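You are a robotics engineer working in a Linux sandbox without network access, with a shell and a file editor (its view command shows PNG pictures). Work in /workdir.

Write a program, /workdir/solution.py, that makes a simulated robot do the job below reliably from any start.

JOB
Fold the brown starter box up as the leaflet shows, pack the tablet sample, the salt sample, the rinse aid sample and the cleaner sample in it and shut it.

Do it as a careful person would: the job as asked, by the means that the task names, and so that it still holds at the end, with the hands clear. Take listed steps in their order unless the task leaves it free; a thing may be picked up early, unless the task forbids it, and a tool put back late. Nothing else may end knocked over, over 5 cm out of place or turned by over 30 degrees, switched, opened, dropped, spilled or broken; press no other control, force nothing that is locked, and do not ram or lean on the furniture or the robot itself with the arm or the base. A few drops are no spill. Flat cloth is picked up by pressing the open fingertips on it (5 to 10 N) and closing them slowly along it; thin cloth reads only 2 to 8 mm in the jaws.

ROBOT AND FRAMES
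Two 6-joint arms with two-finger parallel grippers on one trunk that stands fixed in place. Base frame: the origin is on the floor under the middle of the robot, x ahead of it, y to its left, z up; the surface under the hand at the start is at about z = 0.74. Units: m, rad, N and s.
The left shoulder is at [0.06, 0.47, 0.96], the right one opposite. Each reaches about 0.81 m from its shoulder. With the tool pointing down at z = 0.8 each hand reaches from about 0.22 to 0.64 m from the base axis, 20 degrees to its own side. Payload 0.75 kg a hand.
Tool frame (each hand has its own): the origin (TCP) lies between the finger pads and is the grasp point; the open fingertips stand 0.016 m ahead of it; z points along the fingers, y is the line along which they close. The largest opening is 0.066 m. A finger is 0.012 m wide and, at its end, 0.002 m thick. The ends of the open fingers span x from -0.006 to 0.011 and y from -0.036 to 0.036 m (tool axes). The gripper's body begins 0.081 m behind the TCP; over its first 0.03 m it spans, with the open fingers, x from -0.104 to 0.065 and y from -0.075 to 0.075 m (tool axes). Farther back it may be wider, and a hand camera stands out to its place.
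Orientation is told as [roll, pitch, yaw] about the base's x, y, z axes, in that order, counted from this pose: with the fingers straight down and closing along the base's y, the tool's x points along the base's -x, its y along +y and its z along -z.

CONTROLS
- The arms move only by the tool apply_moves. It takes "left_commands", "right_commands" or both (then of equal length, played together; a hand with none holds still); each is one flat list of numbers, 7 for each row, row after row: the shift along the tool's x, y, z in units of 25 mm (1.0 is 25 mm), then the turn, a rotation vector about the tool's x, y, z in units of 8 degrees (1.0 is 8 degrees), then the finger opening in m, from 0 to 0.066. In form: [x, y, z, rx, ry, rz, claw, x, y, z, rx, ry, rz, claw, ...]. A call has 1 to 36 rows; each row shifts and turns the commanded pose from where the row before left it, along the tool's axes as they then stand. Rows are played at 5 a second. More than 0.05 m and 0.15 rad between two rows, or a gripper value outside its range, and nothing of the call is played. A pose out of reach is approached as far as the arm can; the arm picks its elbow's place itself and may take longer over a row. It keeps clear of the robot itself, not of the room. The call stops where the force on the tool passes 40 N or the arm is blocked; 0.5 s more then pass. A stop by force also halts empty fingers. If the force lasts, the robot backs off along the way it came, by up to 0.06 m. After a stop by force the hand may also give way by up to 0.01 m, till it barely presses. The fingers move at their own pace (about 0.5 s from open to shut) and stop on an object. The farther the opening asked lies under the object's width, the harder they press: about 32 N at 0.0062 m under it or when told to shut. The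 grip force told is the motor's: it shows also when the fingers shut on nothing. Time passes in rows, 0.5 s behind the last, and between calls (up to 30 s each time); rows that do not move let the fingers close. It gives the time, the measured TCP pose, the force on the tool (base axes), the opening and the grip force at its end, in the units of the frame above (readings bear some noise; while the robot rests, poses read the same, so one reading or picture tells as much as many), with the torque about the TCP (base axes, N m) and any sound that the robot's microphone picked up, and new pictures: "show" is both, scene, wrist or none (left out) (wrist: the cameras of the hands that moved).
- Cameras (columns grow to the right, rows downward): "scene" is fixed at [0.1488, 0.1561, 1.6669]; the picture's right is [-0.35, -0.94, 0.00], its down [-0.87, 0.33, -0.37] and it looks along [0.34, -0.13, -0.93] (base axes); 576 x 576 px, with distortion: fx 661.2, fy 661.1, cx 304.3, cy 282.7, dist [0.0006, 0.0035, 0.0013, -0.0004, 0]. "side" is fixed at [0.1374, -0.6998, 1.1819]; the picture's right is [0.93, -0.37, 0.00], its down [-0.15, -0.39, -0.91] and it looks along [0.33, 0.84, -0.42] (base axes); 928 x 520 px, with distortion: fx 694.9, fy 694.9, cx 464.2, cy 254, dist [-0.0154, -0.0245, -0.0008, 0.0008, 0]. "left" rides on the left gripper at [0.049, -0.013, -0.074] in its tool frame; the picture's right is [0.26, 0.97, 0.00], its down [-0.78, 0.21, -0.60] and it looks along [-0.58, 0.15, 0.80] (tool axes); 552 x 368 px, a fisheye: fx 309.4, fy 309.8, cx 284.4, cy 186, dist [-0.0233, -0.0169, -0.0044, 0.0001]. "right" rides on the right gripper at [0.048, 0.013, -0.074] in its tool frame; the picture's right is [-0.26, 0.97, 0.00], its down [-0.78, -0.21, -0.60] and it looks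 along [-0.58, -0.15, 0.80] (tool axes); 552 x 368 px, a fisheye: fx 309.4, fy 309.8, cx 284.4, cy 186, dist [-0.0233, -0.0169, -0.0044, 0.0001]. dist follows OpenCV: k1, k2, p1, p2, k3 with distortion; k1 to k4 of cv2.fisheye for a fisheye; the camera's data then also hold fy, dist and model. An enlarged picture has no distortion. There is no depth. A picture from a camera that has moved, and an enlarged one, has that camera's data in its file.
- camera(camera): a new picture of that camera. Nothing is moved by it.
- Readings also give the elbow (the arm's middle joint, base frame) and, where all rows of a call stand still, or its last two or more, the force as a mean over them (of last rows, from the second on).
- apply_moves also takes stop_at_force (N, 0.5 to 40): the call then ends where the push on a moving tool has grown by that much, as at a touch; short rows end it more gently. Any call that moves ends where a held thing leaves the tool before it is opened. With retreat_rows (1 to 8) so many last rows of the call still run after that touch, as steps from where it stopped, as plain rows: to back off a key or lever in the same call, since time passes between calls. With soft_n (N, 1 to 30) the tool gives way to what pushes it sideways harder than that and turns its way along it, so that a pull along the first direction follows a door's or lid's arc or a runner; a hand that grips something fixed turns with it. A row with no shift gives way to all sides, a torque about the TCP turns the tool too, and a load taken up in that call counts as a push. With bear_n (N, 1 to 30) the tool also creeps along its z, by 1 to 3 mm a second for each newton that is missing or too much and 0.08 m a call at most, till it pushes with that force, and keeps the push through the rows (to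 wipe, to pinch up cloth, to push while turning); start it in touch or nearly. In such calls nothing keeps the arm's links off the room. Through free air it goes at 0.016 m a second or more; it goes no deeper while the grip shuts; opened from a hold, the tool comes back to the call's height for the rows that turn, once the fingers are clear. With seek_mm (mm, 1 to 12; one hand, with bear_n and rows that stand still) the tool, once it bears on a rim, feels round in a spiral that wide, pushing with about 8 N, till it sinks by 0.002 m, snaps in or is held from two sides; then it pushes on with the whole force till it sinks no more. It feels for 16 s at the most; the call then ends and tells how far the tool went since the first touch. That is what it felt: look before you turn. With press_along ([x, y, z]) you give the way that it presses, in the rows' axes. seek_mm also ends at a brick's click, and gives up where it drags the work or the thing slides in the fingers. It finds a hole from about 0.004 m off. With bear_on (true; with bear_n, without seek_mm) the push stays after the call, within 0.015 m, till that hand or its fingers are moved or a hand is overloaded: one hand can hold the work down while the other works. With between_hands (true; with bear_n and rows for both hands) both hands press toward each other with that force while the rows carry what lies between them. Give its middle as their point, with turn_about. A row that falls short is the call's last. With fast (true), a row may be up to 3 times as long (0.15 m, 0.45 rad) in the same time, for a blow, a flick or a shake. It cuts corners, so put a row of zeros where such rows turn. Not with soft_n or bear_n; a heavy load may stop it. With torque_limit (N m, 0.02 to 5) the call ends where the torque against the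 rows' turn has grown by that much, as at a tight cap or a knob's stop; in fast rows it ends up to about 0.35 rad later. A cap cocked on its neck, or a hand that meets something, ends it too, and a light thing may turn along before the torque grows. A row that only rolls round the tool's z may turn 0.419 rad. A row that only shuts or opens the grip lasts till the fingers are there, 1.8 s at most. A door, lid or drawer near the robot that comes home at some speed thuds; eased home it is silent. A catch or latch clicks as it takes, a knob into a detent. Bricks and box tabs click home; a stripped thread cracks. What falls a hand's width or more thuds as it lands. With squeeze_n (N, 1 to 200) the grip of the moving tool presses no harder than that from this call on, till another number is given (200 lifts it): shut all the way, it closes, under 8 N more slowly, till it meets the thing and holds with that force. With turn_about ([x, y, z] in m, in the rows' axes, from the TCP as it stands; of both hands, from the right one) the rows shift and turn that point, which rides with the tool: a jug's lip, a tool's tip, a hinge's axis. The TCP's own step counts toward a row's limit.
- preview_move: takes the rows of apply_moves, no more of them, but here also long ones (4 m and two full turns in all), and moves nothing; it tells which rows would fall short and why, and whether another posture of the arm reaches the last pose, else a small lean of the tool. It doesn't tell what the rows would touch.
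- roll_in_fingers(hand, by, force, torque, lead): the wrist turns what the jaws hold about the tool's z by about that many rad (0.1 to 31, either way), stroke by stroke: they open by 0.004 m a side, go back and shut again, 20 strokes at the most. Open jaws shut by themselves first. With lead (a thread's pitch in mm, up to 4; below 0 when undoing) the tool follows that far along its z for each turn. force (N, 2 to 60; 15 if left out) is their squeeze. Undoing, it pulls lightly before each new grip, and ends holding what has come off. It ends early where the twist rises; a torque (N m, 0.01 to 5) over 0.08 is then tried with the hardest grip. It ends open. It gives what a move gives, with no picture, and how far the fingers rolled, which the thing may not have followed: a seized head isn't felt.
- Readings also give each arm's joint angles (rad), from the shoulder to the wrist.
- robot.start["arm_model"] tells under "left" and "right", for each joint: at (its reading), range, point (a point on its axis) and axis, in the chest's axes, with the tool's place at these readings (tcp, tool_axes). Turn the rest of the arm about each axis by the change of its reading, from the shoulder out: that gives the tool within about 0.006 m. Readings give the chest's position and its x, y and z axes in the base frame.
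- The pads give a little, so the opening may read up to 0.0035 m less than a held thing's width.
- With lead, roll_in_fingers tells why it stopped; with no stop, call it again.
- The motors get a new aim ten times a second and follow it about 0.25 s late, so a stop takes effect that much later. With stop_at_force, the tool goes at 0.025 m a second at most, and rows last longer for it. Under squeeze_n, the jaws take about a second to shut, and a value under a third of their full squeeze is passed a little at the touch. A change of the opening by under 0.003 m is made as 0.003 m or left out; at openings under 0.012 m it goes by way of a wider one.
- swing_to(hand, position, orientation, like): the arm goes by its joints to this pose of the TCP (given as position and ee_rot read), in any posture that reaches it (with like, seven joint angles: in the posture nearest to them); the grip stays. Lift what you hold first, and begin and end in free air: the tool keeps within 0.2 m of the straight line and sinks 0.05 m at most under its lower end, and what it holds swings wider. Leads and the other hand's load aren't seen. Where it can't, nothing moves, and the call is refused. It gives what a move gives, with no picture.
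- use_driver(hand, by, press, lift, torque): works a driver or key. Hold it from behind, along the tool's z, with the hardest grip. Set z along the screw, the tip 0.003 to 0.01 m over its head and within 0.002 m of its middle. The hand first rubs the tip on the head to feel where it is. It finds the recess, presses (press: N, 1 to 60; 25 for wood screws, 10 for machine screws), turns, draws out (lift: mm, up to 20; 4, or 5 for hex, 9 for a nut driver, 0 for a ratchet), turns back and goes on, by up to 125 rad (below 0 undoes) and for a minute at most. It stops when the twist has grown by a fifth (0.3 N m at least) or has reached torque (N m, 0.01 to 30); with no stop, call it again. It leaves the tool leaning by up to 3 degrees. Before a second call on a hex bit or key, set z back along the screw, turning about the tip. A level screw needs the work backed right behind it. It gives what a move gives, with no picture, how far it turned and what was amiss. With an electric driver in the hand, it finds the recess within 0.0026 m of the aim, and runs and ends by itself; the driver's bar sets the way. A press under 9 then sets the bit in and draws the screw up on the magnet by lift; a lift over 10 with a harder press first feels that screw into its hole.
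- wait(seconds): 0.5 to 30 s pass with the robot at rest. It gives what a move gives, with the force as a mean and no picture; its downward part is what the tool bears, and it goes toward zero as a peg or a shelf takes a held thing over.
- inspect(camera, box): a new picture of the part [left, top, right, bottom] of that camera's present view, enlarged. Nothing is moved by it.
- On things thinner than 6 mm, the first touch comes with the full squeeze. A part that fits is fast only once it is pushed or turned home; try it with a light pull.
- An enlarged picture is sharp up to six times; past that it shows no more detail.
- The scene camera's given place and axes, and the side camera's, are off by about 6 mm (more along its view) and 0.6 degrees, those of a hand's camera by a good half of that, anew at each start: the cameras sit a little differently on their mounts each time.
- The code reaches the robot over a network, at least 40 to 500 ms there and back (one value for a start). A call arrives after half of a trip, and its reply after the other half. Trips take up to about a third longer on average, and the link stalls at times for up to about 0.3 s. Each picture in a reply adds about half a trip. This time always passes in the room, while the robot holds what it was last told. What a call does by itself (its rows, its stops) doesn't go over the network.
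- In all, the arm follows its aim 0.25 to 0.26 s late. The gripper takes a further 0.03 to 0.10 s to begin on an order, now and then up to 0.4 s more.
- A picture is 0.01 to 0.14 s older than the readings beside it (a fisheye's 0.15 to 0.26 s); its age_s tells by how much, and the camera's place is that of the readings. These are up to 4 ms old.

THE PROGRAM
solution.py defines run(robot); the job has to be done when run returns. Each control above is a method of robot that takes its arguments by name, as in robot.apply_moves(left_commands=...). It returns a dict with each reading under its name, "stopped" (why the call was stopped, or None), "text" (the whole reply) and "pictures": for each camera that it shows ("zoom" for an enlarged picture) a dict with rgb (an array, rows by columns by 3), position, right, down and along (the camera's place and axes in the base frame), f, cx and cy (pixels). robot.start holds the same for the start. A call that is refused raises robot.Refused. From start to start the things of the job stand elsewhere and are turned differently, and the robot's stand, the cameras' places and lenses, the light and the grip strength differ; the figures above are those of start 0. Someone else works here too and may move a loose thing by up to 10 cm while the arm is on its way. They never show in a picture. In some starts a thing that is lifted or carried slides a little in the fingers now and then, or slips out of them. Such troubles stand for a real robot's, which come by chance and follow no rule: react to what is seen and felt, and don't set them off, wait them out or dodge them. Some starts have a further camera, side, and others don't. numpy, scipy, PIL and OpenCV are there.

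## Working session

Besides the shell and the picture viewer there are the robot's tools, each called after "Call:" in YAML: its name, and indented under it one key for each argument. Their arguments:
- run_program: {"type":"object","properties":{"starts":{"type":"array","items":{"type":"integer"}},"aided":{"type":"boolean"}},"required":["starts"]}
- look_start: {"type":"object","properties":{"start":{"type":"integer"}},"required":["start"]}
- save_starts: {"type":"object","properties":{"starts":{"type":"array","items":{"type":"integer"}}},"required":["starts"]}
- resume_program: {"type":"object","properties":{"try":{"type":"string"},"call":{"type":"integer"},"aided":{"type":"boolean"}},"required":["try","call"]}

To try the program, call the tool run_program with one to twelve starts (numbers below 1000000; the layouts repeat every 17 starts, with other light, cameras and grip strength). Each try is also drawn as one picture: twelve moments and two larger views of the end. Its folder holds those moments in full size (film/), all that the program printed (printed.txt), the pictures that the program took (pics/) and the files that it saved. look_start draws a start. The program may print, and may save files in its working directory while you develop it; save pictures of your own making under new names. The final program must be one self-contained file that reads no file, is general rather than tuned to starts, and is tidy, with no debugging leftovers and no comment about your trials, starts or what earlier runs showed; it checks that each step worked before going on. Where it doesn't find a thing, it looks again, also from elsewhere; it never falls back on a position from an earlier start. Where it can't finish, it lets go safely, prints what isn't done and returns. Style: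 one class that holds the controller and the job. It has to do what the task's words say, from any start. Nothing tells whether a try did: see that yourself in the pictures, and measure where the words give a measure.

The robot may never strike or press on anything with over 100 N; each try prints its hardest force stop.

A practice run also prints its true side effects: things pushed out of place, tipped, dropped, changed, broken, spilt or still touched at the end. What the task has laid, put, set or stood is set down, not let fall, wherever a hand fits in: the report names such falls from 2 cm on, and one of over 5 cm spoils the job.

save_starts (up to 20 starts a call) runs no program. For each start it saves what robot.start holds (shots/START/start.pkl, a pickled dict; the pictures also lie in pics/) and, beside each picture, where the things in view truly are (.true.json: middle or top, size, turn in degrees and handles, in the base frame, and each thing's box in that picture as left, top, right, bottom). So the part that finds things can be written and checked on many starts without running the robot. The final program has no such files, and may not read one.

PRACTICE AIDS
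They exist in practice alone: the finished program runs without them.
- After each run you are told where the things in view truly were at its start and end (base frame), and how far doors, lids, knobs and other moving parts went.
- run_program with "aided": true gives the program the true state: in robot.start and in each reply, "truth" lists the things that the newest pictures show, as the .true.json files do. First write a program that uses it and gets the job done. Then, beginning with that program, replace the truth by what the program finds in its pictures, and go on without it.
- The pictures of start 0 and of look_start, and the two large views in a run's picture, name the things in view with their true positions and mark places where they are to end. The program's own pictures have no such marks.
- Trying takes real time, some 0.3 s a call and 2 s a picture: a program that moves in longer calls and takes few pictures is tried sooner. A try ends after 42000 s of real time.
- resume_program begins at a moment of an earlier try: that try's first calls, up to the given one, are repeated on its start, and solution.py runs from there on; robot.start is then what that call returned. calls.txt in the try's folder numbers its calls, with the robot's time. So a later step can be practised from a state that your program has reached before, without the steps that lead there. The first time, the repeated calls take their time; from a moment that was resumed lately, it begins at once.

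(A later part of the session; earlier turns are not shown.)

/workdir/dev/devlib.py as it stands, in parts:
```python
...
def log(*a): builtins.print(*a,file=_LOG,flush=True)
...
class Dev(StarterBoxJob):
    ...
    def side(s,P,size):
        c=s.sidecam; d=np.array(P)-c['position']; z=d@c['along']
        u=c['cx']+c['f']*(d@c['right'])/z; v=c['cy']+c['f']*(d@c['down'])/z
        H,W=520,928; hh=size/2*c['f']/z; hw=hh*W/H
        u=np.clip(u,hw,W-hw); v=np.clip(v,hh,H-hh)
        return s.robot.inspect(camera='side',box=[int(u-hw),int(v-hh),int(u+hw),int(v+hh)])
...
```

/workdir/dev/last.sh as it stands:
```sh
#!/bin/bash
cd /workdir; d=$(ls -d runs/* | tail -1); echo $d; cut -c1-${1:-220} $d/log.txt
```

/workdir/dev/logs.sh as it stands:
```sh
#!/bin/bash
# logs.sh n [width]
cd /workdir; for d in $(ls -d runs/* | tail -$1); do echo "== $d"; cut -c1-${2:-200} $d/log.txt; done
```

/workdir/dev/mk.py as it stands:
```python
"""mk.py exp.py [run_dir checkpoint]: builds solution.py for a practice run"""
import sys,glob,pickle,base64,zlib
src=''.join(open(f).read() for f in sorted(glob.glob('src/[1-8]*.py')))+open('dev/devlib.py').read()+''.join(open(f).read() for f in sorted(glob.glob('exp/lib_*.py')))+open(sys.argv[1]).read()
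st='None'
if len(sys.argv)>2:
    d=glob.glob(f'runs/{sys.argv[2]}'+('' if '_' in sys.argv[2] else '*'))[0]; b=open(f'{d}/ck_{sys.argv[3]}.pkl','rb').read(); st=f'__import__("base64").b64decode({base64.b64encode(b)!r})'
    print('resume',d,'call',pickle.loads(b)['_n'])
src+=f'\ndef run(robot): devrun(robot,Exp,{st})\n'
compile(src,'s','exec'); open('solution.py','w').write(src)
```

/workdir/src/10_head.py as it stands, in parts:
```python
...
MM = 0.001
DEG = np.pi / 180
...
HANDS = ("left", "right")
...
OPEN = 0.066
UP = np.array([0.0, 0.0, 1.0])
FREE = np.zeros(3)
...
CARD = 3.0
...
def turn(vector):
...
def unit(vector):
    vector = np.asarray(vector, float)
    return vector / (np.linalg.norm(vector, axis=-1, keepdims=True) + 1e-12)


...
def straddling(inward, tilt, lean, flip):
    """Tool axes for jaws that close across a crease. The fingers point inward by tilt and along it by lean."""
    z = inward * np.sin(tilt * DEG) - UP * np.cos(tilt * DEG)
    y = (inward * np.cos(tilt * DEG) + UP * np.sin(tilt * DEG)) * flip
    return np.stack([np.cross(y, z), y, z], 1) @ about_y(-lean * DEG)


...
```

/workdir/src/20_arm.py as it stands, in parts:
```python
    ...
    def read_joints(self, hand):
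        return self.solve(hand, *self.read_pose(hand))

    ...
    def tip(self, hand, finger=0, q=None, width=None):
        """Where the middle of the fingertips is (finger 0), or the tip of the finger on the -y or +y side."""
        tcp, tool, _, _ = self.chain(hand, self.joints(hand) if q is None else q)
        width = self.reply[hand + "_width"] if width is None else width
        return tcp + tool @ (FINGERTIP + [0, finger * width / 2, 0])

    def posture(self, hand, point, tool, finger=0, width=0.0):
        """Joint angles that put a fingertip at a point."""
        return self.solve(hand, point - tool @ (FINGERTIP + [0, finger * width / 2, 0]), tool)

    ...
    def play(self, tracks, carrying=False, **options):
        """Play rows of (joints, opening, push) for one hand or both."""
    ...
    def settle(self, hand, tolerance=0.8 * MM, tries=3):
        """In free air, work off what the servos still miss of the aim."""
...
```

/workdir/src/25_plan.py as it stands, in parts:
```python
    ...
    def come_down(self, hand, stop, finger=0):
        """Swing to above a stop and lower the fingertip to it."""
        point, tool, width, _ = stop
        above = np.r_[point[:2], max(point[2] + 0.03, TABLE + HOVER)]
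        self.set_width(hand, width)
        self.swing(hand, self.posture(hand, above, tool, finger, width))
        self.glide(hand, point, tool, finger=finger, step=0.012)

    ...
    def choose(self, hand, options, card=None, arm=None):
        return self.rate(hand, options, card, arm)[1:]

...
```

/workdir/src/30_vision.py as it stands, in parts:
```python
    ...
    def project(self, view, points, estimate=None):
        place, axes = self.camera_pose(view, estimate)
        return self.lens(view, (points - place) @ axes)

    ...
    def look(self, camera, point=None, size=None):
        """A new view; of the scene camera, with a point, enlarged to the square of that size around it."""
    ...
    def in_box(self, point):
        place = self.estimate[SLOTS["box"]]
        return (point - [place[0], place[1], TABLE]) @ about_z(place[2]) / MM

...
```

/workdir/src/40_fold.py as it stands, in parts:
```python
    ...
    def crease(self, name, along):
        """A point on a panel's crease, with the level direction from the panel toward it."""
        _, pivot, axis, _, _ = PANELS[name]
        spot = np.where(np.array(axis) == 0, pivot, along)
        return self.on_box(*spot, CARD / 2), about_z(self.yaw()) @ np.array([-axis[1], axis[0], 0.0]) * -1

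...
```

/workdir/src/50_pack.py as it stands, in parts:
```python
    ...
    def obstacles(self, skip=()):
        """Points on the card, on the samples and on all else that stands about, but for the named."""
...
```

Call:
run_program:
  starts: [0,3,5,7,9]
  aided: true

```text
start 0: the program ran to its end; ended at 432 s after 279 calls; force stops 3, the hardest at 47 N; side effects: none; picture: runs/063_start0/film.png
truly, at the start (base frame, m): brown starter box middle [0.39, 0.051, 0.741], turned 156.0 degrees; tablet sample middle [0.607, 0.236, 0.749], turned 27.0 degrees; brown starter box inside top [0.389, 0.05, 0.743], turned 156.0 degrees; salt sample middle [0.627, 0.069, 0.749], turned 21.0 degrees; rinse aid sample middle [0.633, -0.105, 0.749], turned -170.0 degrees; cleaner sample middle [0.535, -0.166, 0.749], turned -116.0 degrees; brass hose adapter middle [0.358, 0.312, 0.759], turned -90.0 degrees; blue coil middle [0.446, 0.329, 0.755], turned -83.0 degrees; brown starter box inner wall middle [0.449, 0.184, 0.741], turned to 0.0 degrees (shut 90.0, open 0.0); brown starter box wall top middle [0.438, 0.161, 0.741], turned to -0.0 degrees (shut 90.0, open 0.0); brown starter box right front ear middle [0.325, 0.186, 0.741], turned to -0.0 degrees (shut 90.0, open 0.0); brown starter box front wall middle [0.428, 0.137, 0.741], turned to -0.0 degrees (shut 90.0, open 0.0); brown starter box lid middle [0.316, -0.116, 0.741], turned to -0.0 degrees (shut 90.0, open 0.0); yellow strainer middle [0.348, 0.375, 0.75], turned -90.0 degrees; brown starter box left lid wing middle [0.41, -0.161, 0.741], turned to 0.0 degrees (shut 90.0, open 0.0); brown starter box lid flap middle [0.282, -0.194, 0.741], turned to 0.0 degrees (shut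 90.0, open 0.0)
truly, at the end (base frame, m): brown starter box middle [0.4, 0.028, 0.742], turned 179.0 degrees; tablet sample middle [0.607, 0.236, 0.749], turned 27.0 degrees; brown starter box inside top [0.4, 0.026, 0.743], turned 179.0 degrees; salt sample middle [0.627, 0.069, 0.749], turned 21.0 degrees; rinse aid sample middle [0.633, -0.105, 0.749], turned -170.0 degrees; cleaner sample middle [0.546, -0.163, 0.749], turned -106.0 degrees; green flow restrictor middle [0.353, 0.43, 0.746], turned -90.0 degrees; yellow strainer middle [0.348, 0.375, 0.75], turned -90.0 degrees; brass hose adapter middle [0.358, 0.312, 0.759], turned -90.0 degrees; bamboo tray middle [0.423, -0.463, 0.751], turned -90.0 degrees; orange coil middle [0.446, 0.411, 0.755], turned -95.0 degrees; blue coil middle [0.446, 0.329, 0.755], turned -83.0 degrees; inlet valve body middle [0.452, 0.54, 0.765], turned -90.0 degrees; brown starter box lid flap middle [0.396, -0.24, 0.742], turned to 0.1 degrees (shut 90.0, open 0.0); black yoke middle [0.533, 0.37, 0.75], turned -86.0 degrees; brown starter box inner wall middle [0.402, 0.173, 0.747], turned to -1.2 degrees (shut 90.0, open 0.0)
truly, parts that move: brown starter box inner wall turns from 90 (shut) to 0 (open) degrees: 0 at the start, -1.2 to 15 on the way, -1.2 at the end; brown starter box wall top turns from 90 (shut) to 0 (open) degrees: -0 at the start, -0 to 29.9 on the way, 11.5 at the end; brown starter box right front ear turns from 90 (shut) to 0 (open) degrees: -0 at the start, -0 to -0 on the way, 0 at the end; brown starter box front wall turns from 90 (shut) to 0 (open) degrees: -0 at the start, -0.1 to -0 on the way, -0 at the end; brown starter box lid turns from 90 (shut) to 0 (open) degrees: -0 at the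 start, -0 to -0 on the way, 0 at the end; brown starter box left lid wing turns from 90 (shut) to 0 (open) degrees: 0 at the start, 0 to 22.2 on the way, 6.5 at the end; brown starter box lid flap turns from 90 (shut) to 0 (open) degrees: 0 at the start, 0 to 0.1 on the way, 0.1 at the end; brown starter box back wall turns from 90 (shut) to 0 (open) degrees: -0 at the start, -0 to -0 on the way, -0 at the end

start 3: the program ran to its end; ended at 346 s after 239 calls; force stops 3, the hardest at 48 N; side effects: none; picture: runs/063_start3/film.png
truly, at the start (base frame, m): brown starter box middle [0.395, -0.025, 0.741], turned 179.0 degrees; tablet sample middle [0.606, -0.083, 0.749], turned 175.0 degrees; brown starter box inside top [0.395, -0.026, 0.743], turned 179.0 degrees; salt sample middle [0.604, 0.042, 0.749], turned -166.0 degrees; rinse aid sample middle [0.677, -0.167, 0.749], turned -104.0 degrees; cleaner sample middle [0.595, -0.258, 0.749], turned 136.0 degrees; brown starter box front wall middle [0.396, 0.07, 0.741], turned to -0.0 degrees (shut 90.0, open 0.0); brown starter box wall top middle [0.396, 0.096, 0.741], turned to -0.0 degrees (shut 90.0, open 0.0); brown starter box right front ear middle [0.282, 0.074, 0.741], turned to -0.0 degrees (shut 90.0, open 0.0); brown starter box lid middle [0.392, -0.208, 0.741], turned to -0.0 degrees (shut 90.0, open 0.0); brown starter box inner wall middle [0.397, 0.121, 0.741], turned to 0.0 degrees (shut 90.0, open 0.0); brown starter box right side middle [0.28, -0.023, 0.741], turned to 0.0 degrees (shut 90.0, open 0.0); brown starter box lid flap middle [0.391, -0.292, 0.741], turned to 0.0 degrees (shut 90.0, open 0.0); brown starter box right lid wing middle [0.288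, -0.209, 0.741], turned to 0.0 degrees (shut 90.0, open 0.0); brown starter box back wall middle [0.393, -0.119, 0.741], turned to -0.0 degrees (shut 90.0, open 0.0); brass hose adapter middle [0.358, 0.212, 0.759], turned -90.0 degrees
truly, at the end (base frame, m): brown starter box middle [0.39, -0.002, 0.742], turned 180.0 degrees; tablet sample middle [0.606, -0.083, 0.749], turned 175.0 degrees; brown starter box inside top [0.39, -0.004, 0.743], turned 180.0 degrees; salt sample middle [0.604, 0.042, 0.749], turned -166.0 degrees; rinse aid sample middle [0.677, -0.167, 0.749], turned -104.0 degrees; cleaner sample middle [0.595, -0.258, 0.749], turned 136.0 degrees; green flow restrictor middle [0.353, 0.33, 0.746], turned -90.0 degrees; inlet valve body middle [0.452, 0.44, 0.765], turned -90.0 degrees; yellow strainer middle [0.348, 0.275, 0.75], turned -90.0 degrees; orange coil middle [0.446, 0.311, 0.755], turned -95.0 degrees; bamboo tray middle [0.423, -0.563, 0.751], turned -90.0 degrees; brown starter box lid flap middle [0.389, -0.27, 0.742], turned to 0.1 degrees (shut 90.0, open 0.0); brass hose adapter middle [0.358, 0.212, 0.759], turned -90.0 degrees; plunger block middle [0.433, 0.61, 0.748], turned -90.0 degrees; blue coil middle [0.446, 0.229, 0.755], turned -83.0 degrees; brown starter box right lid wing middle [0.285, -0.188, 0.742], turned to 0.0 degrees (shut 90.0, open 0.0)
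truly, parts that move: brown starter box front wall turns from 90 (shut) to 0 (open) degrees: -0 at the start, -0 to -0 on the way, 0 at the end; brown starter box wall top turns from 90 (shut) to 0 (open) degrees: -0 at the start, -0 to 0.1 on the way, 0.1 at the end; brown starter box right front ear turns from 90 (shut) to 0 (open) degrees: -0 at the start, -0 to -0 on the way, 0 at the end; brown starter box lid turns from 90 (shut) to 0 (open) degrees: -0 at the start, -0 to -0 on the way, 0 at the end; brown starter box inner wall turns from 90 (shut) to 0 (open) degrees: 0 at the start, 0 to 0 on the way, -0 at the end; brown starter box right side turns from 90 (shut) to 0 (open) degrees: 0 at the start, 0 to 33.8 on the way, 14 at the end; brown starter box lid flap turns from 90 (shut) to 0 (open) degrees: 0 at the start, 0 to 0.1 on the way, 0.1 at the end; brown starter box right lid wing turns from 90 (shut) to 0 (open) degrees: 0 at the start, 0 to 0 on the way, 0 at the end

start 5: the program ran to its end; ended at 432 s after 262 calls; force stops 2, the hardest at 44 N; side effects: none; picture: runs/063_start5/film.png
truly, at the start (base frame, m): brown starter box middle [0.378, -0.123, 0.741], turned -1.0 degrees; tablet sample middle [0.614, 0.151, 0.749], turned -50.0 degrees; brown starter box inside top [0.378, -0.122, 0.743], turned -1.0 degrees; salt sample middle [0.561, 0.038, 0.749], turned -157.0 degrees; rinse aid sample middle [0.602, -0.102, 0.749], turned -140.0 degrees; cleaner sample middle [0.658, -0.312, 0.749], turned -125.0 degrees; brown starter box inner wall middle [0.376, -0.269, 0.741], turned to 0.0 degrees (shut 90.0, open 0.0); brown starter box wall top middle [0.376, -0.244, 0.741], turned to -0.0 degrees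 (shut 90.0, open 0.0); brown starter box front wall middle [0.377, -0.218, 0.741], turned to -0.0 degrees (shut 90.0, open 0.0); brown starter box right front ear middle [0.491, -0.221, 0.741], turned to -0.0 degrees (shut 90.0, open 0.0); brown starter box left lid wing middle [0.276, 0.064, 0.741], turned to 0.0 degrees (shut 90.0, open 0.0); brown starter box left front ear middle [0.263, -0.219, 0.741], turned to -0.0 degrees (shut 90.0, open 0.0); brown starter box lid middle [0.38, 0.06, 0.741], turned to 0.0 degrees (shut 90.0, open 0.0); brown starter box left back ear middle [0.265, -0.029, 0.741], turned to 0.0 degrees (shut 90.0, open 0.0); brown starter box right side middle [0.492, -0.125, 0.741], turned to 0.0 degrees (shut 90.0, open 0.0); brown starter box lid flap middle [0.38, 0.144, 0.741], turned to 0.0 degrees (shut 90.0, open 0.0)
truly, at the end (base frame, m): brown starter box middle [0.41, -0.12, 0.742], turned -2.0 degrees; tablet sample middle [0.614, 0.151, 0.749], turned -50.0 degrees; brown starter box inside top [0.41, -0.118, 0.743], turned -2.0 degrees; salt sample middle [0.574, 0.036, 0.749], turned -158.0 degrees; rinse aid sample middle [0.602, -0.102, 0.749], turned -140.0 degrees; cleaner sample middle [0.658, -0.312, 0.749], turned -125.0 degrees; green flow restrictor middle [0.353, 0.33, 0.746], turned -90.0 degrees; inlet valve body middle [0.452, 0.44, 0.765], turned -90.0 degrees; yellow strainer middle [0.348, 0.275, 0.75], turned -90.0 degrees; orange coil middle [0.446, 0.311, 0.755], turned -95.0 degrees; bamboo tray middle [0.423, -0.563, 0.751], turned -90.0 degrees; steel plunger middle [0.433, 0.588, 0.765], turned -90.0 degrees; brown starter box inner wall middle [0.406, -0.264, 0.747], turned to 6.1 degrees (shut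 90.0, open 0.0); brass hose adapter middle [0.358, 0.212, 0.759], turned -90.0 degrees; brown starter box left front ear middle [0.294, -0.213, 0.748], turned to 0.0 degrees (shut 90.0, open 0.0); plunger block middle [0.433, 0.61, 0.748], turned -90.0 degrees
truly, parts that move: brown starter box inner wall turns from 90 (shut) to 0 (open) degrees: 0 at the start, -0.1 to 20.7 on the way, 6.1 at the end; brown starter box wall top turns from 90 (shut) to 0 (open) degrees: -0 at the start, -0 to 22.2 on the way, 7.1 at the end; brown starter box front wall turns from 90 (shut) to 0 (open) degrees: -0 at the start, -0.1 to -0 on the way, -0 at the end; brown starter box right front ear turns from 90 (shut) to 0 (open) degrees: -0 at the start, -0 to -0 on the way, 0 at the end; brown starter box left lid wing turns from 90 (shut) to 0 (open) degrees: 0 at the start, 0 to 0.1 on the way, 0 at the end; brown starter box left front ear turns from 90 (shut) to 0 (open) degrees: -0 at the start, -0 to -0 on the way, 0 at the end; brown starter box lid turns from 90 (shut) to 0 (open) degrees: 0 at the start, 0 to 0 on the way, 0 at the end; brown starter box left back ear turns from 90 (shut) to 0 (open) degrees: 0 at the start, 0 to 0 on the way, 0 at the end

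start 7: the program ran to its end; ended at 483 s after 302 calls; force stops 1, the hardest at 55 N; side effects: none; picture: runs/063_start7/film.png
truly, at the start (base frame, m): brown starter box middle [0.379, -0.05, 0.741], turned 162.0 degrees; tablet sample middle [0.583, 0.183, 0.749], turned 42.0 degrees; brown starter box inside top [0.379, -0.051, 0.743], turned 162.0 degrees; salt sample middle [0.56, -0.197, 0.749], turned 115.0 degrees; rinse aid sample middle [0.572, 0.077, 0.749], turned 102.0 degrees; cleaner sample middle [0.648, -0.222, 0.749], turned -134.0 degrees; brown starter box left lid wing middle [0.421, -0.258, 0.741], turned to 0.0 degrees (shut 90.0, open 0.0); brown starter box lid middle [0.323, -0.224, 0.741], turned to 0.0 degrees (shut 90.0, open 0.0); brown starter box left back ear middle [0.459, -0.174, 0.741], turned to 0.0 degrees (shut 90.0, open 0.0); brown starter box back wall middle [0.35, -0.139, 0.741], turned to -0.0 degrees (shut 90.0, open 0.0); brown starter box right front ear middle [0.3, 0.077, 0.741], turned to -0.0 degrees (shut 90.0, open 0.0); brown starter box wall top middle [0.416, 0.065, 0.741], turned to -0.0 degrees (shut 90.0, open 0.0); brown starter box inner wall middle [0.424, 0.089, 0.741], turned to 0.0 degrees (shut 90.0, open 0.0); brown starter box front wall middle [0.408, 0.04, 0.741], turned to -0.0 degrees (shut 90.0, open 0.0); brown starter box lid flap middle [0.298, -0.305, 0.741], turned to 0.0 degrees (shut 90.0, open 0.0); brown starter box right side middle [0.271, -0.015, 0.741], turned to 0.0 degrees (shut 90.0, open 0.0)
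truly, at the end (base frame, m): brown starter box middle [0.402, 0.019, 0.742], turned 178.0 degrees; tablet sample middle [0.583, 0.183, 0.749], turned 42.0 degrees; brown starter box inside top [0.402, 0.017, 0.743], turned 178.0 degrees; salt sample middle [0.56, -0.197, 0.749], turned 115.0 degrees; rinse aid sample middle [0.572, 0.077, 0.749], turned 102.0 degrees; cleaner sample middle [0.648, -0.222, 0.749], turned -134.0 degrees; green flow restrictor middle [0.353, 0.38, 0.746], turned -90.0 degrees; yellow strainer middle [0.348, 0.325, 0.75], turned -90.0 degrees; orange coil middle [0.446, 0.361, 0.755], turned -95.0 degrees; bamboo tray middle [0.423, -0.513, 0.751], turned -90.0 degrees; inlet valve body middle [0.452, 0.49, 0.765], turned -90.0 degrees; brass hose adapter middle [0.358, 0.262, 0.759], turned -90.0 degrees; blue coil middle [0.446, 0.279, 0.755], turned -83.0 degrees; brown starter box lid flap middle [0.391, -0.248, 0.742], turned to 0.2 degrees (shut 90.0, open 0.0); black yoke middle [0.533, 0.32, 0.75], turned -86.0 degrees; brown starter box right lid wing middle [0.29, -0.162, 0.742], turned to 0.0 degrees (shut 90.0, open 0.0)
truly, parts that move: brown starter box left lid wing turns from 90 (shut) to 0 (open) degrees: 0 at the start, 0 to 21.5 on the way, 5.3 at the end; brown starter box lid turns from 90 (shut) to 0 (open) degrees: 0 at the start, 0 to 0 on the way, 0 at the end; brown starter box left back ear turns from 90 (shut) to 0 (open) degrees: 0 at the start, 0 to 0 on the way, 0 at the end; brown starter box back wall turns from 90 (shut) to 0 (open) degrees: -0 at the start, -0.1 to -0 on the way, -0 at the end; brown starter box right front ear turns from 90 (shut) to 0 (open) degrees: -0 at the start, -0 to -0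 on the way, 0 at the end; brown starter box wall top turns from 90 (shut) to 0 (open) degrees: -0 at the start, -0 to 27.8 on the way, 10.1 at the end; brown starter box inner wall turns from 90 (shut) to 0 (open) degrees: 0 at the start, -1.2 to 15 on the way, -1.2 at the end; brown starter box front wall turns from 90 (shut) to 0 (open) degrees: -0 at the start, -0.1 to -0 on the way, -0 at the end

start 9: the program ran to its end; ended at 434 s after 285 calls; force stops 2, the hardest at 46 N; side effects: none; picture: runs/063_start9/film.png
truly, at the start (base frame, m): brown starter box middle [0.445, 0.059, 0.741], turned 27.0 degrees; tablet sample middle [0.657, 0.218, 0.749], turned 3.0 degrees; brown starter box inside top [0.444, 0.061, 0.743], turned 27.0 degrees; salt sample middle [0.657, 0.123, 0.749], turned 34.0 degrees; rinse aid sample middle [0.592, -0.12, 0.749], turned -135.0 degrees; cleaner sample middle [0.677, -0.156, 0.749], turned -76.0 degrees; brown starter box lid middle [0.362, 0.223, 0.741], turned to -0.0 degrees (shut 90.0, open 0.0); brown starter box right lid wing middle [0.454, 0.272, 0.741], turned to 0.0 degrees (shut 90.0, open 0.0); brass hose adapter middle [0.408, 0.362, 0.759], turned -90.0 degrees; brown starter box back wall middle [0.402, 0.144, 0.741], turned to -0.0 degrees (shut 90.0, open 0.0); brown starter box lid flap middle [0.325, 0.299, 0.741], turned to 0.0 degrees (shut 90.0, open 0.0); brown starter box right back ear middle [0.504, 0.194, 0.741], turned to 0.0 degrees (shut 90.0, open 0.0); brown starter box left lid wing middle [0.268, 0.179, 0.741], turned to 0.0 degrees (shut 90.0, open 0.0); blue coil middle [0.496, 0.379, 0.755], turned -83.0 degrees; yellow strainer middle [0.398, 0.425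, 0.75], turned -90.0 degrees; brown starter box left back ear middle [0.301, 0.092, 0.741], turned to 0.0 degrees (shut 90.0, open 0.0)
truly, at the end (base frame, m): brown starter box middle [0.405, -0.034, 0.742], turned 0.0 degrees; tablet sample middle [0.657, 0.218, 0.749], turned 3.0 degrees; brown starter box inside top [0.405, -0.032, 0.743], turned 0.0 degrees; salt sample middle [0.657, 0.123, 0.749], turned 34.0 degrees; rinse aid sample middle [0.592, -0.12, 0.749], turned -135.0 degrees; cleaner sample middle [0.677, -0.156, 0.749], turned -76.0 degrees; yellow strainer middle [0.398, 0.425, 0.75], turned -90.0 degrees; brass hose adapter middle [0.408, 0.362, 0.759], turned -90.0 degrees; green flow restrictor middle [0.403, 0.48, 0.746], turned -90.0 degrees; bamboo tray middle [0.473, -0.413, 0.751], turned -90.0 degrees; orange coil middle [0.496, 0.461, 0.755], turned -95.0 degrees; blue coil middle [0.496, 0.379, 0.755], turned -83.0 degrees; brown starter box lid flap middle [0.404, 0.233, 0.747], turned to 17.8 degrees (shut 90.0, open 0.0); inlet valve body middle [0.502, 0.59, 0.765], turned -90.0 degrees; brown starter box left lid wing middle [0.302, 0.151, 0.748], turned to 23.0 degrees (shut 90.0, open 0.0); brown starter box inner wall middle [0.406, -0.18, 0.742], turned to -0.0 degrees (shut 90.0, open 0.0)
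truly, parts that move: brown starter box lid turns from 90 (shut) to 0 (open) degrees: -0 at the start, -0 to -0 on the way, 0 at the end; brown starter box right lid wing turns from 90 (shut) to 0 (open) degrees: 0 at the start, 0 to 33.3 on the way, 14.1 at the end; brown starter box back wall turns from 90 (shut) to 0 (open) degrees: -0 at the start, -0 to -0 on the way, -0 at the end; brown starter box lid flap turns from 90 (shut) to 0 (open) degrees: 0 at the start, 0 to 39.7 on the way, 17.8 at the end; brown starter box right back ear turns from 90 (shut) to 0 (open) degrees: 0 at the start, 0 to 0 on the way, 0 at the end; brown starter box left lid wing turns from 90 (shut) to 0 (open) degrees: 0 at the start, 0 to 47.7 on the way, 23 at the end; brown starter box left back ear turns from 90 (shut) to 0 (open) degrees: 0 at the start, 0 to 0 on the way, 0 at the end; brown starter box left side turns from 90 (shut) to 0 (open) degrees: 0 at the start, 0 to 42.8 on the way, 20 at the end
```

```bash
cd /workdir; dev/logs.sh 5 170 | grep -v -e ' drag' -e ' cal '
```

```text
== runs/063_start0
 2 c109 t158 crack side- | V(-22, -3.3) 52/30 52/26 52/26 51/27 50/27 50/26 => side-16  
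 4 c154 t229 crack wing- | V(-22, -5.5) r29 38/23 38/26 37/27 37/29 25/17 => wing-6 @355,36,174 d[-4, 3, -2]
   STOP call 181 stopped in row 4 (right hand): the force on the tool passed its limit at 46
 6 c195 t297 crack flap | V(-5, -5.5) BACKOFF =>   
   STOP call 201 stopped in row 4 (left hand): the force on the tool passed its limit at 42 
 7 c214 t325 crack side+ | V(14, -4.5) BACKOFF =>   
 8 c241 t370 crack inner | V(-14, -3.3) 56/25 56/27 55/26 55/27 54/28 54/31 53/28 => top12 @383,25,179 d[-1, -4, 0]
   STOP call 265 stopped in row 9 (right hand): the force on the tool passed its limit at 47
10 c279 t432 crack wing+ | V(-14, -5.5) BACKOFF =>   
== runs/063_start3
 2 c109 t152 crack side- | V(14, -4.5) l45 52/31 52/26 44/25 =>  @355,-5,-178 d[-6, -3, 2]
 3 c133 t187 crack wing- | V(-14, -3.3) r18 53/25 53/26 52/27 51/27 41/24 => wing-12 @352,-5,-179 d[-3, 0, -1]
   STOP call 159 stopped in row 3 (right hand): the force on the tool passed its limit at 44
 5 c173 t251 crack flap | V(-14, -5.5) BACKOFF =>   
 6 c199 t290 crack side+ | V(-22, -3.3) 48/28 48/28 48/26 48/25 47/27 46/29 => side+14 @390,-2,180 d[6, -2, -1]
   STOP call 206 stopped in row 4 (left hand): the force on the tool passed its limit at 48 
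 7 c219 t318 crack inner | V(-22, -5.5) BACKOFF =>   
   STOP call 226 stopped in row 4 (right hand): the force on the tool passed its limit at 44
 8 c239 t346 crack wing+ | V(-5, -5.5) BACKOFF =>   
== runs/063_start5
 2 c109 t164 crack side+ | V(-22, -3.3) r39 54/25 54/24 44/27 =>  @349,-125,-1 d[-8, 2, -1]
 3 c131 t198 crack wing+ | V(-22, -5.5) 40/28 39/25 28/26 =>  @344,-126,1 d[-5, -1, 2]
   STOP call 157 stopped in row 4 (left hand): the force on the tool passed its limit at 44 
 5 c171 t271 crack flap | V(-5, -5.5) BACKOFF =>   
 7 c218 t358 crack side- | V(14, -4.5) 52/31 52/26 52/26 51/28 50/30 49/28 => side-16 @406,-123,-1 d[9, -1, -1]
 8 c243 t404 crack inner | V(-14, -3.3) 51/30 51/28 51/27 50/28 50/27 50/30 49/33 => top7 inner6 @406,-117,-1 d[0, 6, 0]
   STOP call 249 stopped in row 3 (left hand): the force on the tool passed its limit at 40 
 9 c262 t432 crack wing- | V(-14, -5.5) BACKOFF =>  @410,-120,-2 d[4, -3, -1]
== runs/063_start7
 2 c108 t159 crack side- | V(-22, -3.3) 54/30 54/28 44/27 =>   
 4 c150 t227 crack wing- | V(-22, -5.5) r37 37/23 36/27 36/26 36/28 27/24 => wing-5 @353,29,176 d[-7, 3, -2]
 6 c191 t295 crack flap | V(-5, -5.5) 34/24 =>  @383,44,179 d[0, 15, 1]
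 8 c236 t374 crack side+ | V(14, -4.5) 44/28 44/27 44/26 44/28 44/24 43/28 => side+12 @408,28,177 d[14, -5, -3]
10 c283 t457 crack inner | V(-14, -3.3) 54/26 54/27 54/27 53/29 52/23 52/28 52/28 => top10 @402,19,178 d[0, -9, 0]
   STOP call 289 stopped in row 1 (right hand): the force on the tool passed its limit at 55
11 c302 t483 crack wing+ | V(-14, -5.5) BACKOFF =>   
== runs/063_start9
   TEXT call 86 right hand out of reach, : row 7 (row 7: joint 2 at its end (1 is at the shoulder); short by 0.01 m and 0.0 rad)
   TEXT call 87 right hand out of reach, : row 1 (row 1: joint 2 at its end (1 is at the shoulder); short by 0.025 m and 0.017 rad)
   TEXT call 88 right hand out of reach, : row 2 (row 2: joint 2 at its end (1 is at the shoulder); short by 0.022 m and 0.035 rad)
   STOP call 89 stopped in row 3 (right hand): the force on the tool passed its limit at 43
 2 c103 t144 crack side+ | V(-14, -3.3) r18 BACKOFF =>   
 4 c152 t220 crack wing+ | V(-14, -5.5) 37/25 37/26 36/28 36/26 36/28 36/23 => wing+14 @363,-27,8 d[-5, -2, 3]
 6 c199 t297 crack flap | V(-22, -3.3) 44/32 44/29 43/28 42/28 42/31 41/29 => flap18 @385,-43,2 d[2, -12, 0]
 7 c225 t337 crack side- | V(-22, -5.5) 57/28 57/23 56/24 55/30 54/27 54/30 => side-20 @388,-41,3 d[3, 2, 1]
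   STOP call 228 stopped in row 9 (right hand): the force on the tool passed its limit at 46
 8 c240 t360 crack inner | V(-5, -5.5) BACKOFF =>   
10 c285 t434 crack wing- | V(14, -4.5) 51/31 51/25 50/30 49/26 48/26 46/30 => wing-23 @405,-34,0 d[4, -2, -1]
```

```bash
cd /workdir; ls runs | head -70 | tr '\n' ' '; ls runs/010* runs/063_start0; for d in runs/0{04,05,06,07,08,09,10,11,12,13,14,15,16,17,18,19,20}*; do echo "$d: $(cat $d/log.txt $d/printed.txt 2>/dev/null | wc -l)"; done | tr '\n' ' '
```

```text
002_start2 003_start2 004_start1 005_start10 005_start3 006_start4 006_start9 007_start3 007_start9 008_start12 008_start3 008_start7 009_start3 010_start3 011_start3 012_start3 013_start3 014_start3 015_start3 016_start3 017_start3 018_start3 019_start3 020_start3 021_start3 022_start3 023_start3 024_start3 025_start3 026_start3 027_start3 028_start3 029_start3 030_start3 031_start3 032_start3 033_start3 034_start3 035_start3 036_start3 037_start3 038_start3 039_start3 040_start3 041_start3 042_start3 043_start3 044_start3 045_start3 046_start3 047_start3 048_start3 049_start3 050_start3 051_start3 052_start3 053_start3 054_start3 055_start3 056_start3 057_start3 057_start5 058_start3 059_start3 060_start3 061_start3 062_start3 063_start0 063_start3 063_start5 runs/010_start3:
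calls.txt
film
film.png
log.txt
pics
printed.txt
solution.py
tags.pkl
views.pkl

runs/063_start0:
calls.txt
ck_0.pkl
ck_1.pkl
ck_10.pkl
ck_2.pkl
ck_3.pkl
ck_4.pkl
ck_5.pkl
ck_6.pkl
ck_7.pkl
ck_8.pkl
ck_9.pkl
film
film.png
log.txt
pics
printed.txt
solution.py
views.pkl
runs/004_start1: 44 runs/005_start10: 146 runs/005_start3: 146 runs/006_start4: 134 runs/006_start9: 134 runs/007_start3: 56 runs/007_start9: 50 runs/008_start12: 56 runs/008_start3: 56 runs/008_start7: 56 runs/009_start3: 31 runs/010_start3: 0 runs/011_start3: 36 runs/012_start3: 25 runs/013_start3: 32 runs/014_start3: 30 runs/015_start3: 29 runs/016_start3: 52 runs/017_start3: 18 runs/018_start3: 38 runs/019_start3: 21 runs/020_start3: 10 
```

```bash
cd /workdir; for n in 009 011 012 013 014 015 016 017 018 019 020 021 022 023; do f=runs/${n}_start3/solution.py; echo "== $n: $(sed -n '/^class Exp/,$p' $f | grep -v '^def run' | tail -n +2 | tr -s ' ' | tr '\n' ';' | cut -c1-520)"; done
```

```text
== 009:  def main(s):; m=s.calibrate(); log('agree',s.agreement(m),'t',s.reply['time']); for h in HANDS:; e=s.estimate[SLOTS[h]]; log(h,np.degrees(e[:6]),e[6:9]*1e3,np.degrees(e[9:])); e=s.estimate[SLOTS['box']]; log('box',e[:2]*1e3,np.degrees(e[2])); log([ (x['view']['camera'][0],int(x['good'].sum()),len(x['good'])) for x in m[:21]]); s.checkpoint('cal'); # holder; R=attitude(70,35,0); s.swing('right',s.posture('right',s.on_box(-10,25,50),R)); s.glide('right',s.on_box(-10,25,14)); s.settle('right'); s.rep('right'); s.glid
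== 011:  def main(s):; m=s.calibrate(); log('agree',s.agreement(m),'t',s.reply['time']); for h in HANDS:; e=s.estimate[SLOTS[h]]; log(h,np.degrees(e[:6]),e[6:9]*1e3,np.degrees(e[9:])); e=s.estimate[SLOTS['box']]; log('box',e[:2]*1e3,np.degrees(e[2])); log([ (x['view']['camera'][0],int(x['good'].sum()),len(x['good'])) for x in m[:21]]); s.checkpoint('cal'); # holder; R=attitude(70,35,0); s.swing('right',s.posture('right',s.on_box(20,-25,50),R)); s.glide('right',s.on_box(20,-25,14)); s.settle('right'); s.rep('right'); s.glid
== 012:  def main(s):; h='left'; n=about_z(s.yaw())@[1,0,0]; R=s.chain(h,s.aim[h])[1]; f=-1 if R[:,1]@n>0 else 1; Y=-50; F=5.0; s.glide(h,s.on_box(-138,Y,3),finger=f,step=0.002,push=n*1.0+[0,0,-1]); s.rep(h,f); for a in (2,3.5,F): s.glide(h,s.on_box(-137,Y,3),finger=f,step=0.002,push=n*a+[0,0,-1]); s.rep(h,f); s.look('left'); s.truth(); for th in (3,6,10,15,20,30,45,60,75,90,105,120):; t=th*DEG; x=-92-45*np.cos(t)-1.5*np.sin(t); z=3.6+45*np.sin(t)-min(th/10,5); s.glide(h,s.on_box(x,Y,z),finger=f,step=0.002,push=n*np.interp
== 013:  def main(s):; h='left'; n=about_z(s.yaw())@[1,0,0]; R=s.chain(h,s.aim[h])[1]; f=-1 if R[:,1]@n>0 else 1; Y=-52; F=11.0; up=np.array([0,0,1.0]); P=s.tip('right',0,s.aim['right']); s.glide('right',P,push=(0,0,-12)); s.glide('right',P,push=(0,0,-16)); s.rep('right'); s.glide(h,s.on_box(-138,Y,3),finger=f,step=0.002,push=n*1.0+[0,0,-1]); s.rep(h,f); for a in (3,6,9,F): s.glide(h,s.on_box(-137,Y,3),finger=f,step=0.002,push=n*a+[0,0,-1]); s.rep(h,f); s.rep('right'); s.look('left'); s.truth(); for th in (3,6,10,15,20,25,
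== 014:  def both(s,P,F,hold):; t=s.line_track('left',[(P,s.R,OPEN,F)],0.002,s.f); a=s.push['right']; s.play({'left':t,'right':[(s.aim['right'],OPEN,a+(hold-a)*(i+1)/len(t)) for i in range(len(t))]}); def main(s):; h='left'; n=about_z(s.yaw())@[1,0,0]; s.R=R=s.chain(h,s.aim[h])[1]; s.f=f=-1 if R[:,1]@n>0 else 1; Y=-53; F=10.0; up=np.array([0,0,1.0]); P=s.tip('right',0,s.aim['right']); s.glide('right',P,push=(0,0,-8)); s.rep('right'); D=-8*up; s.glide(h,s.on_box(-138,Y,2),finger=f,step=0.002,push=n*1.0+[0,0,-2]); s.rep(h,f)
== 015:  def crack(s,h,H,n,L,thmax,lean=0,N=8.0,P=12.0,looks=()):; up=np.array([0,0,1.0]); d=0.066-L-0.005; best=None; for flip in (1,-1):; q=s.posture(h,H,pinch_axes(n,0,0,flip)); if best is None or abs(q[5])<best[0]: best=(abs(q[5]),flip); flip=best[1]; f=flip # inner finger; ax=lambda phi: pinch_axes(n,-phi,lean,flip); I=H+n*d+up*(0.0015+0.0048*abs(np.sin(lean*DEG))); Q=lambda p,phi,w: s.posture(h,p,ax(phi),f,w); s.set_width(h,OPEN); s.swing(h,Q(I+up*.05,-4,OPEN)); s.glide(h,I+up*.008,ax(-4),finger=f); s.settle(h); s.re
== 016:  def main(s):; X=about_z(s.yaw())@[1,0,0]; s.ratchet('right',s.on_box(91.5,35,1.5),-X,0.045,115,lean=10); s.swing('right',s.parked('right')); s.truth(); s.adopt(); s.ratchet('left',s.on_box(-91.5,-45,1.5),X,0.045,115,lean=22); s.swing('left',s.parked('left')); s.truth(); s.checkpoint('sides');;
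== 017:  def main(s):; s.truth(); s.adopt(); p=s.on_box(-40,-45,3); s.hold('left',p,s.radial('left',p,30)); h='right'; p=s.on_box(140,30,60); tool=s.radial(h,p,20,0,-25); s.set_width(h,0); s.swing(h,s.posture(h,p+UP*.04,tool)); arc=lambda a,r=32:(91.5+r*np.cos(a*DEG),30,1.5+r*np.sin(a*DEG)); s.path(h,[(140,30,20)],step=.015); s.path(h,[(115,30,24),arc(80)]); s.truth(s.on_box(91,0,0),.25); s.rep(h); for top in (120,145,165):; s.path(h,[arc(a) for a in np.arange(90,top+1,5)]); s.rep(h,0,'at%d'%top); s.truth(s.on_box(91,0,0),
== 018:  def main(s):; s.truth(); s.adopt(); s.drag((0.355,0.0,np.pi),{'left':(0,-30),'right':(0,170)}); for h in HANDS: s.swing(h,s.parked(h)); s.truth(); s.adopt(); s.checkpoint('dragged'); p=s.on_box(20,190,3); s.hold('right',p,s.radial('right',p,15),4); H=s.on_box(-91.5,-40,1.5); n=s.vec(1,0,0); ax,f=s.crack('left',H,n,.045,lean=12); s.sweep('left',H,n,.045,ax,f,130,30); s.swing('left',s.parked('left')); s.truth(); s.checkpoint('far');;
== 019:  def main(s):; h='left'; H=s.on_box(-91.5,-40,1.5); n=s.vec(1,0,0); L=.045; lean=12; N=7; P=8; d=0.066-L-0.005; flip=min((1,-1),key=lambda f:abs(s.posture(h,H,pinch_axes(n,-15,0,f))[5])); f=flip; if pinch_axes(n,0,lean,flip)[:,2]@(H-SHOULDER[h])<pinch_axes(n,0,-lean,flip)[:,2]@(H-SHOULDER[h]): lean=-lean; log('lean',lean,'flip',flip); ax=lambda phi: pinch_axes(n,-phi,lean,flip); I=H+n*d+UP*.003; Q=lambda p,phi,w: s.posture(h,p,ax(phi),f,w); def see(tag): s.rep(h,f,tag+' g%.0f'%s.reply[h+'_grip_force']); s.rep(h,-f,
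== 020:  def trial(s,h,name,Hb,nb,L,lean,N,P,top,rows=6,slack=.005):; H=s.on_box(*Hb,1.5); n=s.vec(*nb,0); d=0.066-L-slack; flip=min((1,-1),key=lambda f:abs(s.posture(h,H,pinch_axes(n,-15,0,f))[5])); f=flip; sg=1 if pinch_axes(n,0,10,flip)[:,2]@(H-SHOULDER[h])>pinch_axes(n,0,-10,flip)[:,2]@(H-SHOULDER[h]) else -1; ax=lambda phi: pinch_axes(n,-phi,lean*sg,flip); I=H+n*d+UP*(.0015+abs(ax(0)[2]@np.array([4.8,0,.4]))*MM); Q=lambda p,phi,w: s.posture(h,p,ax(phi),f,w); if np.linalg.norm(s.tip(h)-I)>.08: s.set_width(h,OPEN); s.sw
== 021:  def main(s):; for h,name,Hb,nb,L in(('left','side-',(-91.5,-40),(1,0),.045),('left','inner',(15,-123.5),(0,1),.042),('right','wing-',(-87,200),(1,0),.0375),('right','wing+',(87,200),(-1,0),.0375),('right','flap',(0,249.5),(0,-1),.0365)):; for k in range(3):; if s.flick(h,name,Hb,nb,L,phi0=(-2.6,-3.3,-2)[k])>4: break; s.glide(h,s.tip(h)+UP*.05); s.swing(h,s.parked(h)); s.truth(s.on_box(0,59,0),.5); s.checkpoint('flicked');;
== 022:  def trial(s,h,Hb,nb,L,slant,N,d,P=9,top=8,phi0=-3.0):; H=s.on_box(*Hb,1.5); n=s.vec(*nb,0); flip=min((1,-1),key=lambda f:abs(s.posture(h,H,pinch_axes(n,-15,0,f))[5])); f=flip; sl=lambda l: np.degrees(np.arcsin(pinch_axes(n,0,l,flip)[2]@unit([4.8,0,.4]))); lean=min(np.arange(-30,30,.5),key=lambda l:abs(sl(l)-slant)); ax=lambda phi: pinch_axes(n,-phi,lean,flip); I=H+n*d+UP*(.0015+abs(ax(0)[2]@np.array([4.8,0,.4]))*MM); Q=lambda p,phi,w: s.posture(h,p,ax(phi),f,w); if np.linalg.norm(s.tip(h)-I)>.08: s.set_width(h,OPE
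== 023:  def main(s):; for h,name,Hb,nb,L in(('left','side-',(-91.5,-40),(1,0),.045),('right','wing-',(-87,200),(1,0),.0375),('right','flap',(0,249.5),(0,-1),.0365),('right','wing+',(87,180),(-1,0),.0375)):; for k in range(3):; if s.flick(h,name,Hb,nb,L,N=(13,16,11)[k],P=10,phi0=-3,rows=7)>8: break; s.glide(h,s.tip(h)+UP*.05); s.swing(h,s.parked(h)); s.truth(s.on_box(0,59,0),.5); s.checkpoint('flicked');;
```

```bash
cd /workdir; cat dev/mont.py; cat > exp/a.py <<'E'
class Exp(Base):
    def zoom(s,hand,finger):
        v=dict(s.wp[hand],camera=hand,joints={h:s.read_joints(h) for h in HANDS}); u,w=s.project(v,s.tip(hand,finger)); s.robot.inspect(camera=hand,box=[int(u-42),int(w-28),int(u+42),int(w+28)])
    def crack2(self, hand, name, along, length, inside, squeeze, goal, want=-5):
        hinge, inward = self.crease(name, along); options = []
        for flip in (1, -1):
            for lean in range(-18, 19, 2):
                slant = np.arcsin(straddling(inward, 0, lean, flip)[2] @ unit([4.8, 0, 0.4])) / DEG
                if -20 < slant < 8:
                    pivot = hinge + inward * inside + UP * (CARD / 2 - 4.8 * np.sin(slant * DEG)) * MM
                    options.append((abs(slant - want) / 2, flip, [(pivot, straddling(inward, tilt, lean, flip), OPEN - 0.005, FREE) for tilt in (0, -30)]))
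        finger, stops, _ = self.choose(hand, options, self.obstacles([name]))
        pivot, level = stops[0][:2]
        def row(height, tip_up, width, press, order=None):
            tool = turn(np.cross(UP, inward) * tip_up * DEG) @ level
            return self.posture(hand, pivot + UP * height * MM, tool, finger, width), order or width, -UP * press
        self.come_down(hand, (pivot + UP * 0.01, turn(np.cross(UP, inward) * -5 * DEG) @ level, OPEN, FREE), finger)
        self.settle(hand); self.wp={hand:{k:v for k,v in self.look(hand).items() if k not in('brown','light')}}
        width, press = length + inside - 0.002, 9.0
        track = [row(6, -5, OPEN, 0), row(4, -5, OPEN, 0.5), row(2.7, -5, OPEN, 1.5)]
        track += [row(2.5, -5, gap, 1.5) for gap in np.linspace(OPEN, width, 4)[1:]]
        track += [row(1, -4, width, 3), row(0, -3.5, width, 6), row(0, -3.3, width, press)]
        self.doubtful = [name]
        def tell(tag):
            self.zoom(hand,-finger); self.side(self.tip(hand,-finger),.11)
            a=self.robot.T[name]['now']; d=self.tip(hand,-finger)-self.tip(hand,finger); phi=np.degrees(np.arcsin(d[2]/np.linalg.norm(d)))
            log('  %s t%.1f ang %.1f phi %.1f w%.1f g%.0f F%.0f ov %.2f'%(tag,self.reply['time'],a,phi,self.reply[hand+'_width']*1e3,self.reply[hand+'_grip_force'],np.linalg.norm(self.reply[hand+'_contact_force']),length*1e3*np.sin(a*DEG)-d[2]*1e3),self.in_box(self.tip(hand,finger)).round(1))
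        self.play({hand: track}, squeeze_n=squeeze); tell('down')
        width = self.reply[hand + "_width"]
        self.play({hand: [row(0, -3.3, width - less * MM, press, width - 0.012) for less in (1, 1.5, 2, 2)]}); tell('shut')
        tipped = -3.3
        for tip_up in (-1,2,2,2,4,6,7.5,9,10.5,12,14,16,18):
            width = self.reply[hand + "_width"]
            if tip_up==tipped: self.reply=self.robot.wait(seconds=10)
            else: self.play({hand: [row(0, tipped + (tip_up - tipped) * share, width, press + (goal - press) * share, width - 0.01) for share in (.5,1)]})
            tipped, press = tip_up, goal; tell('%3d'%tip_up)
            if self.reply[hand + "_width"] < width - 0.003: break
    def main(s):
        s.crack2('left','side-',-35,.045,.015,9,14)
E
python3 dev/mk.py exp/a.py 057_start3 2
```

```text
import sys, cv2, numpy as np
def mont(files,out,cols,scale=1.0,label=True):
    ims=[]
    for f in files:
        im=cv2.imread(f)
        if im is None: continue
        im=cv2.resize(im,None,fx=scale,fy=scale,interpolation=cv2.INTER_AREA if scale<1 else cv2.INTER_CUBIC)
        if label: cv2.putText(im,f[-28:],(3,14),0,0.45,(0,255,255),1)
        ims.append(im)
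    h=max(i.shape[0] for i in ims); w=max(i.shape[1] for i in ims)
    rows=(len(ims)+cols-1)//cols
    M=np.zeros((rows*h,cols*w,3),np.uint8)
    for k,i in enumerate(ims):
        M[k//cols*h:k//cols*h+i.shape[0],k%cols*w:k%cols*w+i.shape[1]]=i
    cv2.imwrite(out,M)
if __name__=='__main__':
    mont(sys.argv[4:],sys.argv[1],int(sys.argv[2]),float(sys.argv[3]))
resume runs/057_start3 call 99
```

Call:
resume_program:
  try: "runs/057_start3"
  call: 99
  aided: true

```text
start 3: the program ran to its end; ended at 184 s after 40 calls; force stops 0; side effects: starter box is still touched; picture: runs/064_start3/film.png
truly, at the start (base frame, m): brown starter box middle [0.395, -0.025, 0.741], turned 179.0 degrees; tablet sample middle [0.606, -0.083, 0.749], turned 175.0 degrees; brown starter box inside top [0.395, -0.026, 0.743], turned 179.0 degrees; salt sample middle [0.604, 0.042, 0.749], turned -166.0 degrees; rinse aid sample middle [0.677, -0.167, 0.749], turned -104.0 degrees; cleaner sample middle [0.595, -0.258, 0.749], turned 136.0 degrees; brown starter box front wall middle [0.396, 0.07, 0.741], turned to -0.0 degrees (shut 90.0, open 0.0); brown starter box wall top middle [0.396, 0.096, 0.741], turned to -0.0 degrees (shut 90.0, open 0.0); brown starter box right front ear middle [0.282, 0.074, 0.741], turned to -0.0 degrees (shut 90.0, open 0.0); brown starter box lid middle [0.392, -0.208, 0.741], turned to -0.0 degrees (shut 90.0, open 0.0); brown starter box inner wall middle [0.397, 0.121, 0.741], turned to 0.0 degrees (shut 90.0, open 0.0); brown starter box right side middle [0.28, -0.023, 0.741], turned to 0.0 degrees (shut 90.0, open 0.0); brown starter box lid flap middle [0.391, -0.292, 0.741], turned to 0.0 degrees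 (shut 90.0, open 0.0); brown starter box right lid wing middle [0.288, -0.209, 0.741], turned to 0.0 degrees (shut 90.0, open 0.0); brown starter box back wall middle [0.393, -0.119, 0.741], turned to -0.0 degrees (shut 90.0, open 0.0); brass hose adapter middle [0.358, 0.212, 0.759], turned -90.0 degrees
truly, at the end (base frame, m): brown starter box middle [0.342, 0.005, 0.742], turned -178.0 degrees; tablet sample middle [0.606, -0.083, 0.749], turned 175.0 degrees; brown starter box inside top [0.343, 0.004, 0.743], turned -178.0 degrees; salt sample middle [0.604, 0.042, 0.749], turned -166.0 degrees; rinse aid sample middle [0.677, -0.167, 0.749], turned -104.0 degrees; cleaner sample middle [0.595, -0.258, 0.749], turned 136.0 degrees; brown starter box left side middle [0.457, 0.009, 0.742], turned to 0.0 degrees (shut 90.0, open 0.0); brown starter box left front ear middle [0.453, 0.106, 0.742], turned to 0.0 degrees (shut 90.0, open 0.0); brown starter box front wall middle [0.339, 0.099, 0.742], turned to 0.0 degrees (shut 90.0, open 0.0); brown starter box left back ear middle [0.46, -0.084, 0.742], turned to 0.0 degrees (shut 90.0, open 0.0); brown starter box wall top middle [0.338, 0.125, 0.742], turned to 0.1 degrees (shut 90.0, open 0.0); brown starter box inner wall middle [0.337, 0.151, 0.742], turned to -0.0 degrees (shut 90.0, open 0.0); brown starter box back wall middle [0.346, -0.089, 0.742], turned to 0.0 degrees (shut 90.0, open 0.0); blue coil middle [0.446, 0.229, 0.755], turned -83.0 degrees; brass hose adapter middle [0.358, 0.212, 0.759], turned -90.0 degrees; brown starter box right side middle [0.228, 0.001, 0.742], turned to 0.0 degrees (shut 90.0, open 0.0)
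truly, parts that move: brown starter box front wall turns from 90 (shut) to 0 (open) degrees: -0 at the start, -0 to -0 on the way, 0 at the end; brown starter box wall top turns from 90 (shut) to 0 (open) degrees: -0 at the start, -0 to 0.1 on the way, 0.1 at the end; brown starter box right front ear turns from 90 (shut) to 0 (open) degrees: -0 at the start, -0 to -0 on the way, -0 at the end; brown starter box lid turns from 90 (shut) to 0 (open) degrees: -0 at the start, -0 to -0 on the way, -0 at the end; brown starter box inner wall turns from 90 (shut) to 0 (open) degrees: 0 at the start, 0 to 0 on the way, -0 at the end; brown starter box right side turns from 90 (shut) to 0 (open) degrees: 0 at the start, 0 to 0 on the way, 0 at the end; brown starter box lid flap turns from 90 (shut) to 0 (open) degrees: 0 at the start, 0 to 0 on the way, 0 at the end; brown starter box right lid wing turns from 90 (shut) to 0 (open) degrees: 0 at the start, 0 to 0 on the way, 0 at the end
```

```bash
cd /workdir; dev/last.sh; ls $(ls -d runs/* | tail -1)/pics | grep png | tr '\n' ' '
```

```text
runs/064_start3
  down t151.7 ang 0.0 phi -2.7 w57.0 g1 F16 ov 2.68 [-77.6 -38.5   1.4]
  shut t153.3 ang 0.2 phi -2.8 w52.7 g6 F11 ov 2.74 [-80.4 -39.1   1.5]
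   -1 t155.0 ang 2.7 phi -0.6 w52.2 g10 F19 ov 2.66 [-80.3 -39.6   1.5]
    2 t156.2 ang 5.7 phi 1.7 w52.2 g9 F23 ov 2.94 [-80.2 -39.7   1.5]
    2 t167.0 ang 5.8 phi 2.0 w52.2 g9 F20 ov 2.76 [-80.  -39.9   1.6]
    2 t177.8 ang 5.8 phi 2.0 w52.0 g8 F19 ov 2.77 [-79.9 -40.    1.6]
    4 t178.9 ang 7.7 phi 3.6 w52.0 g9 F24 ov 2.80 [-79.7 -40.1   1.6]
    6 t180.1 ang 10.0 phi 5.3 w51.7 g8 F25 ov 3.03 [-79.9 -40.    1.6]
    7 t181.3 ang 11.1 phi 6.4 w51.7 g8 F24 ov 2.86 [-80.  -40.1   1.7]
    9 t182.5 ang 0.0 phi 7.8 w49.9 g0 F20 ov -6.76 [-79.3 -40.1   1.7]
   10 t183.7 ang 0.0 phi 8.8 w39.8 g0 F23 ov -6.06 [-79.7 -40.1   1.9]
123_zoom.png 131_left.png 133_zoom.png 134_zoom.png 136_zoom.png 137_zoom.png 140_zoom.png 141_zoom.png 143_zoom.png 144_zoom.png 147_zoom.png 148_zoom.png 151_zoom.png 152_zoom.png 154_zoom.png 155_zoom.png 157_zoom.png 158_zoom.png 160_zoom.png 161_zoom.png 163_zoom.png 164_zoom.png 166_zoom.png 167_zoom.png 
```

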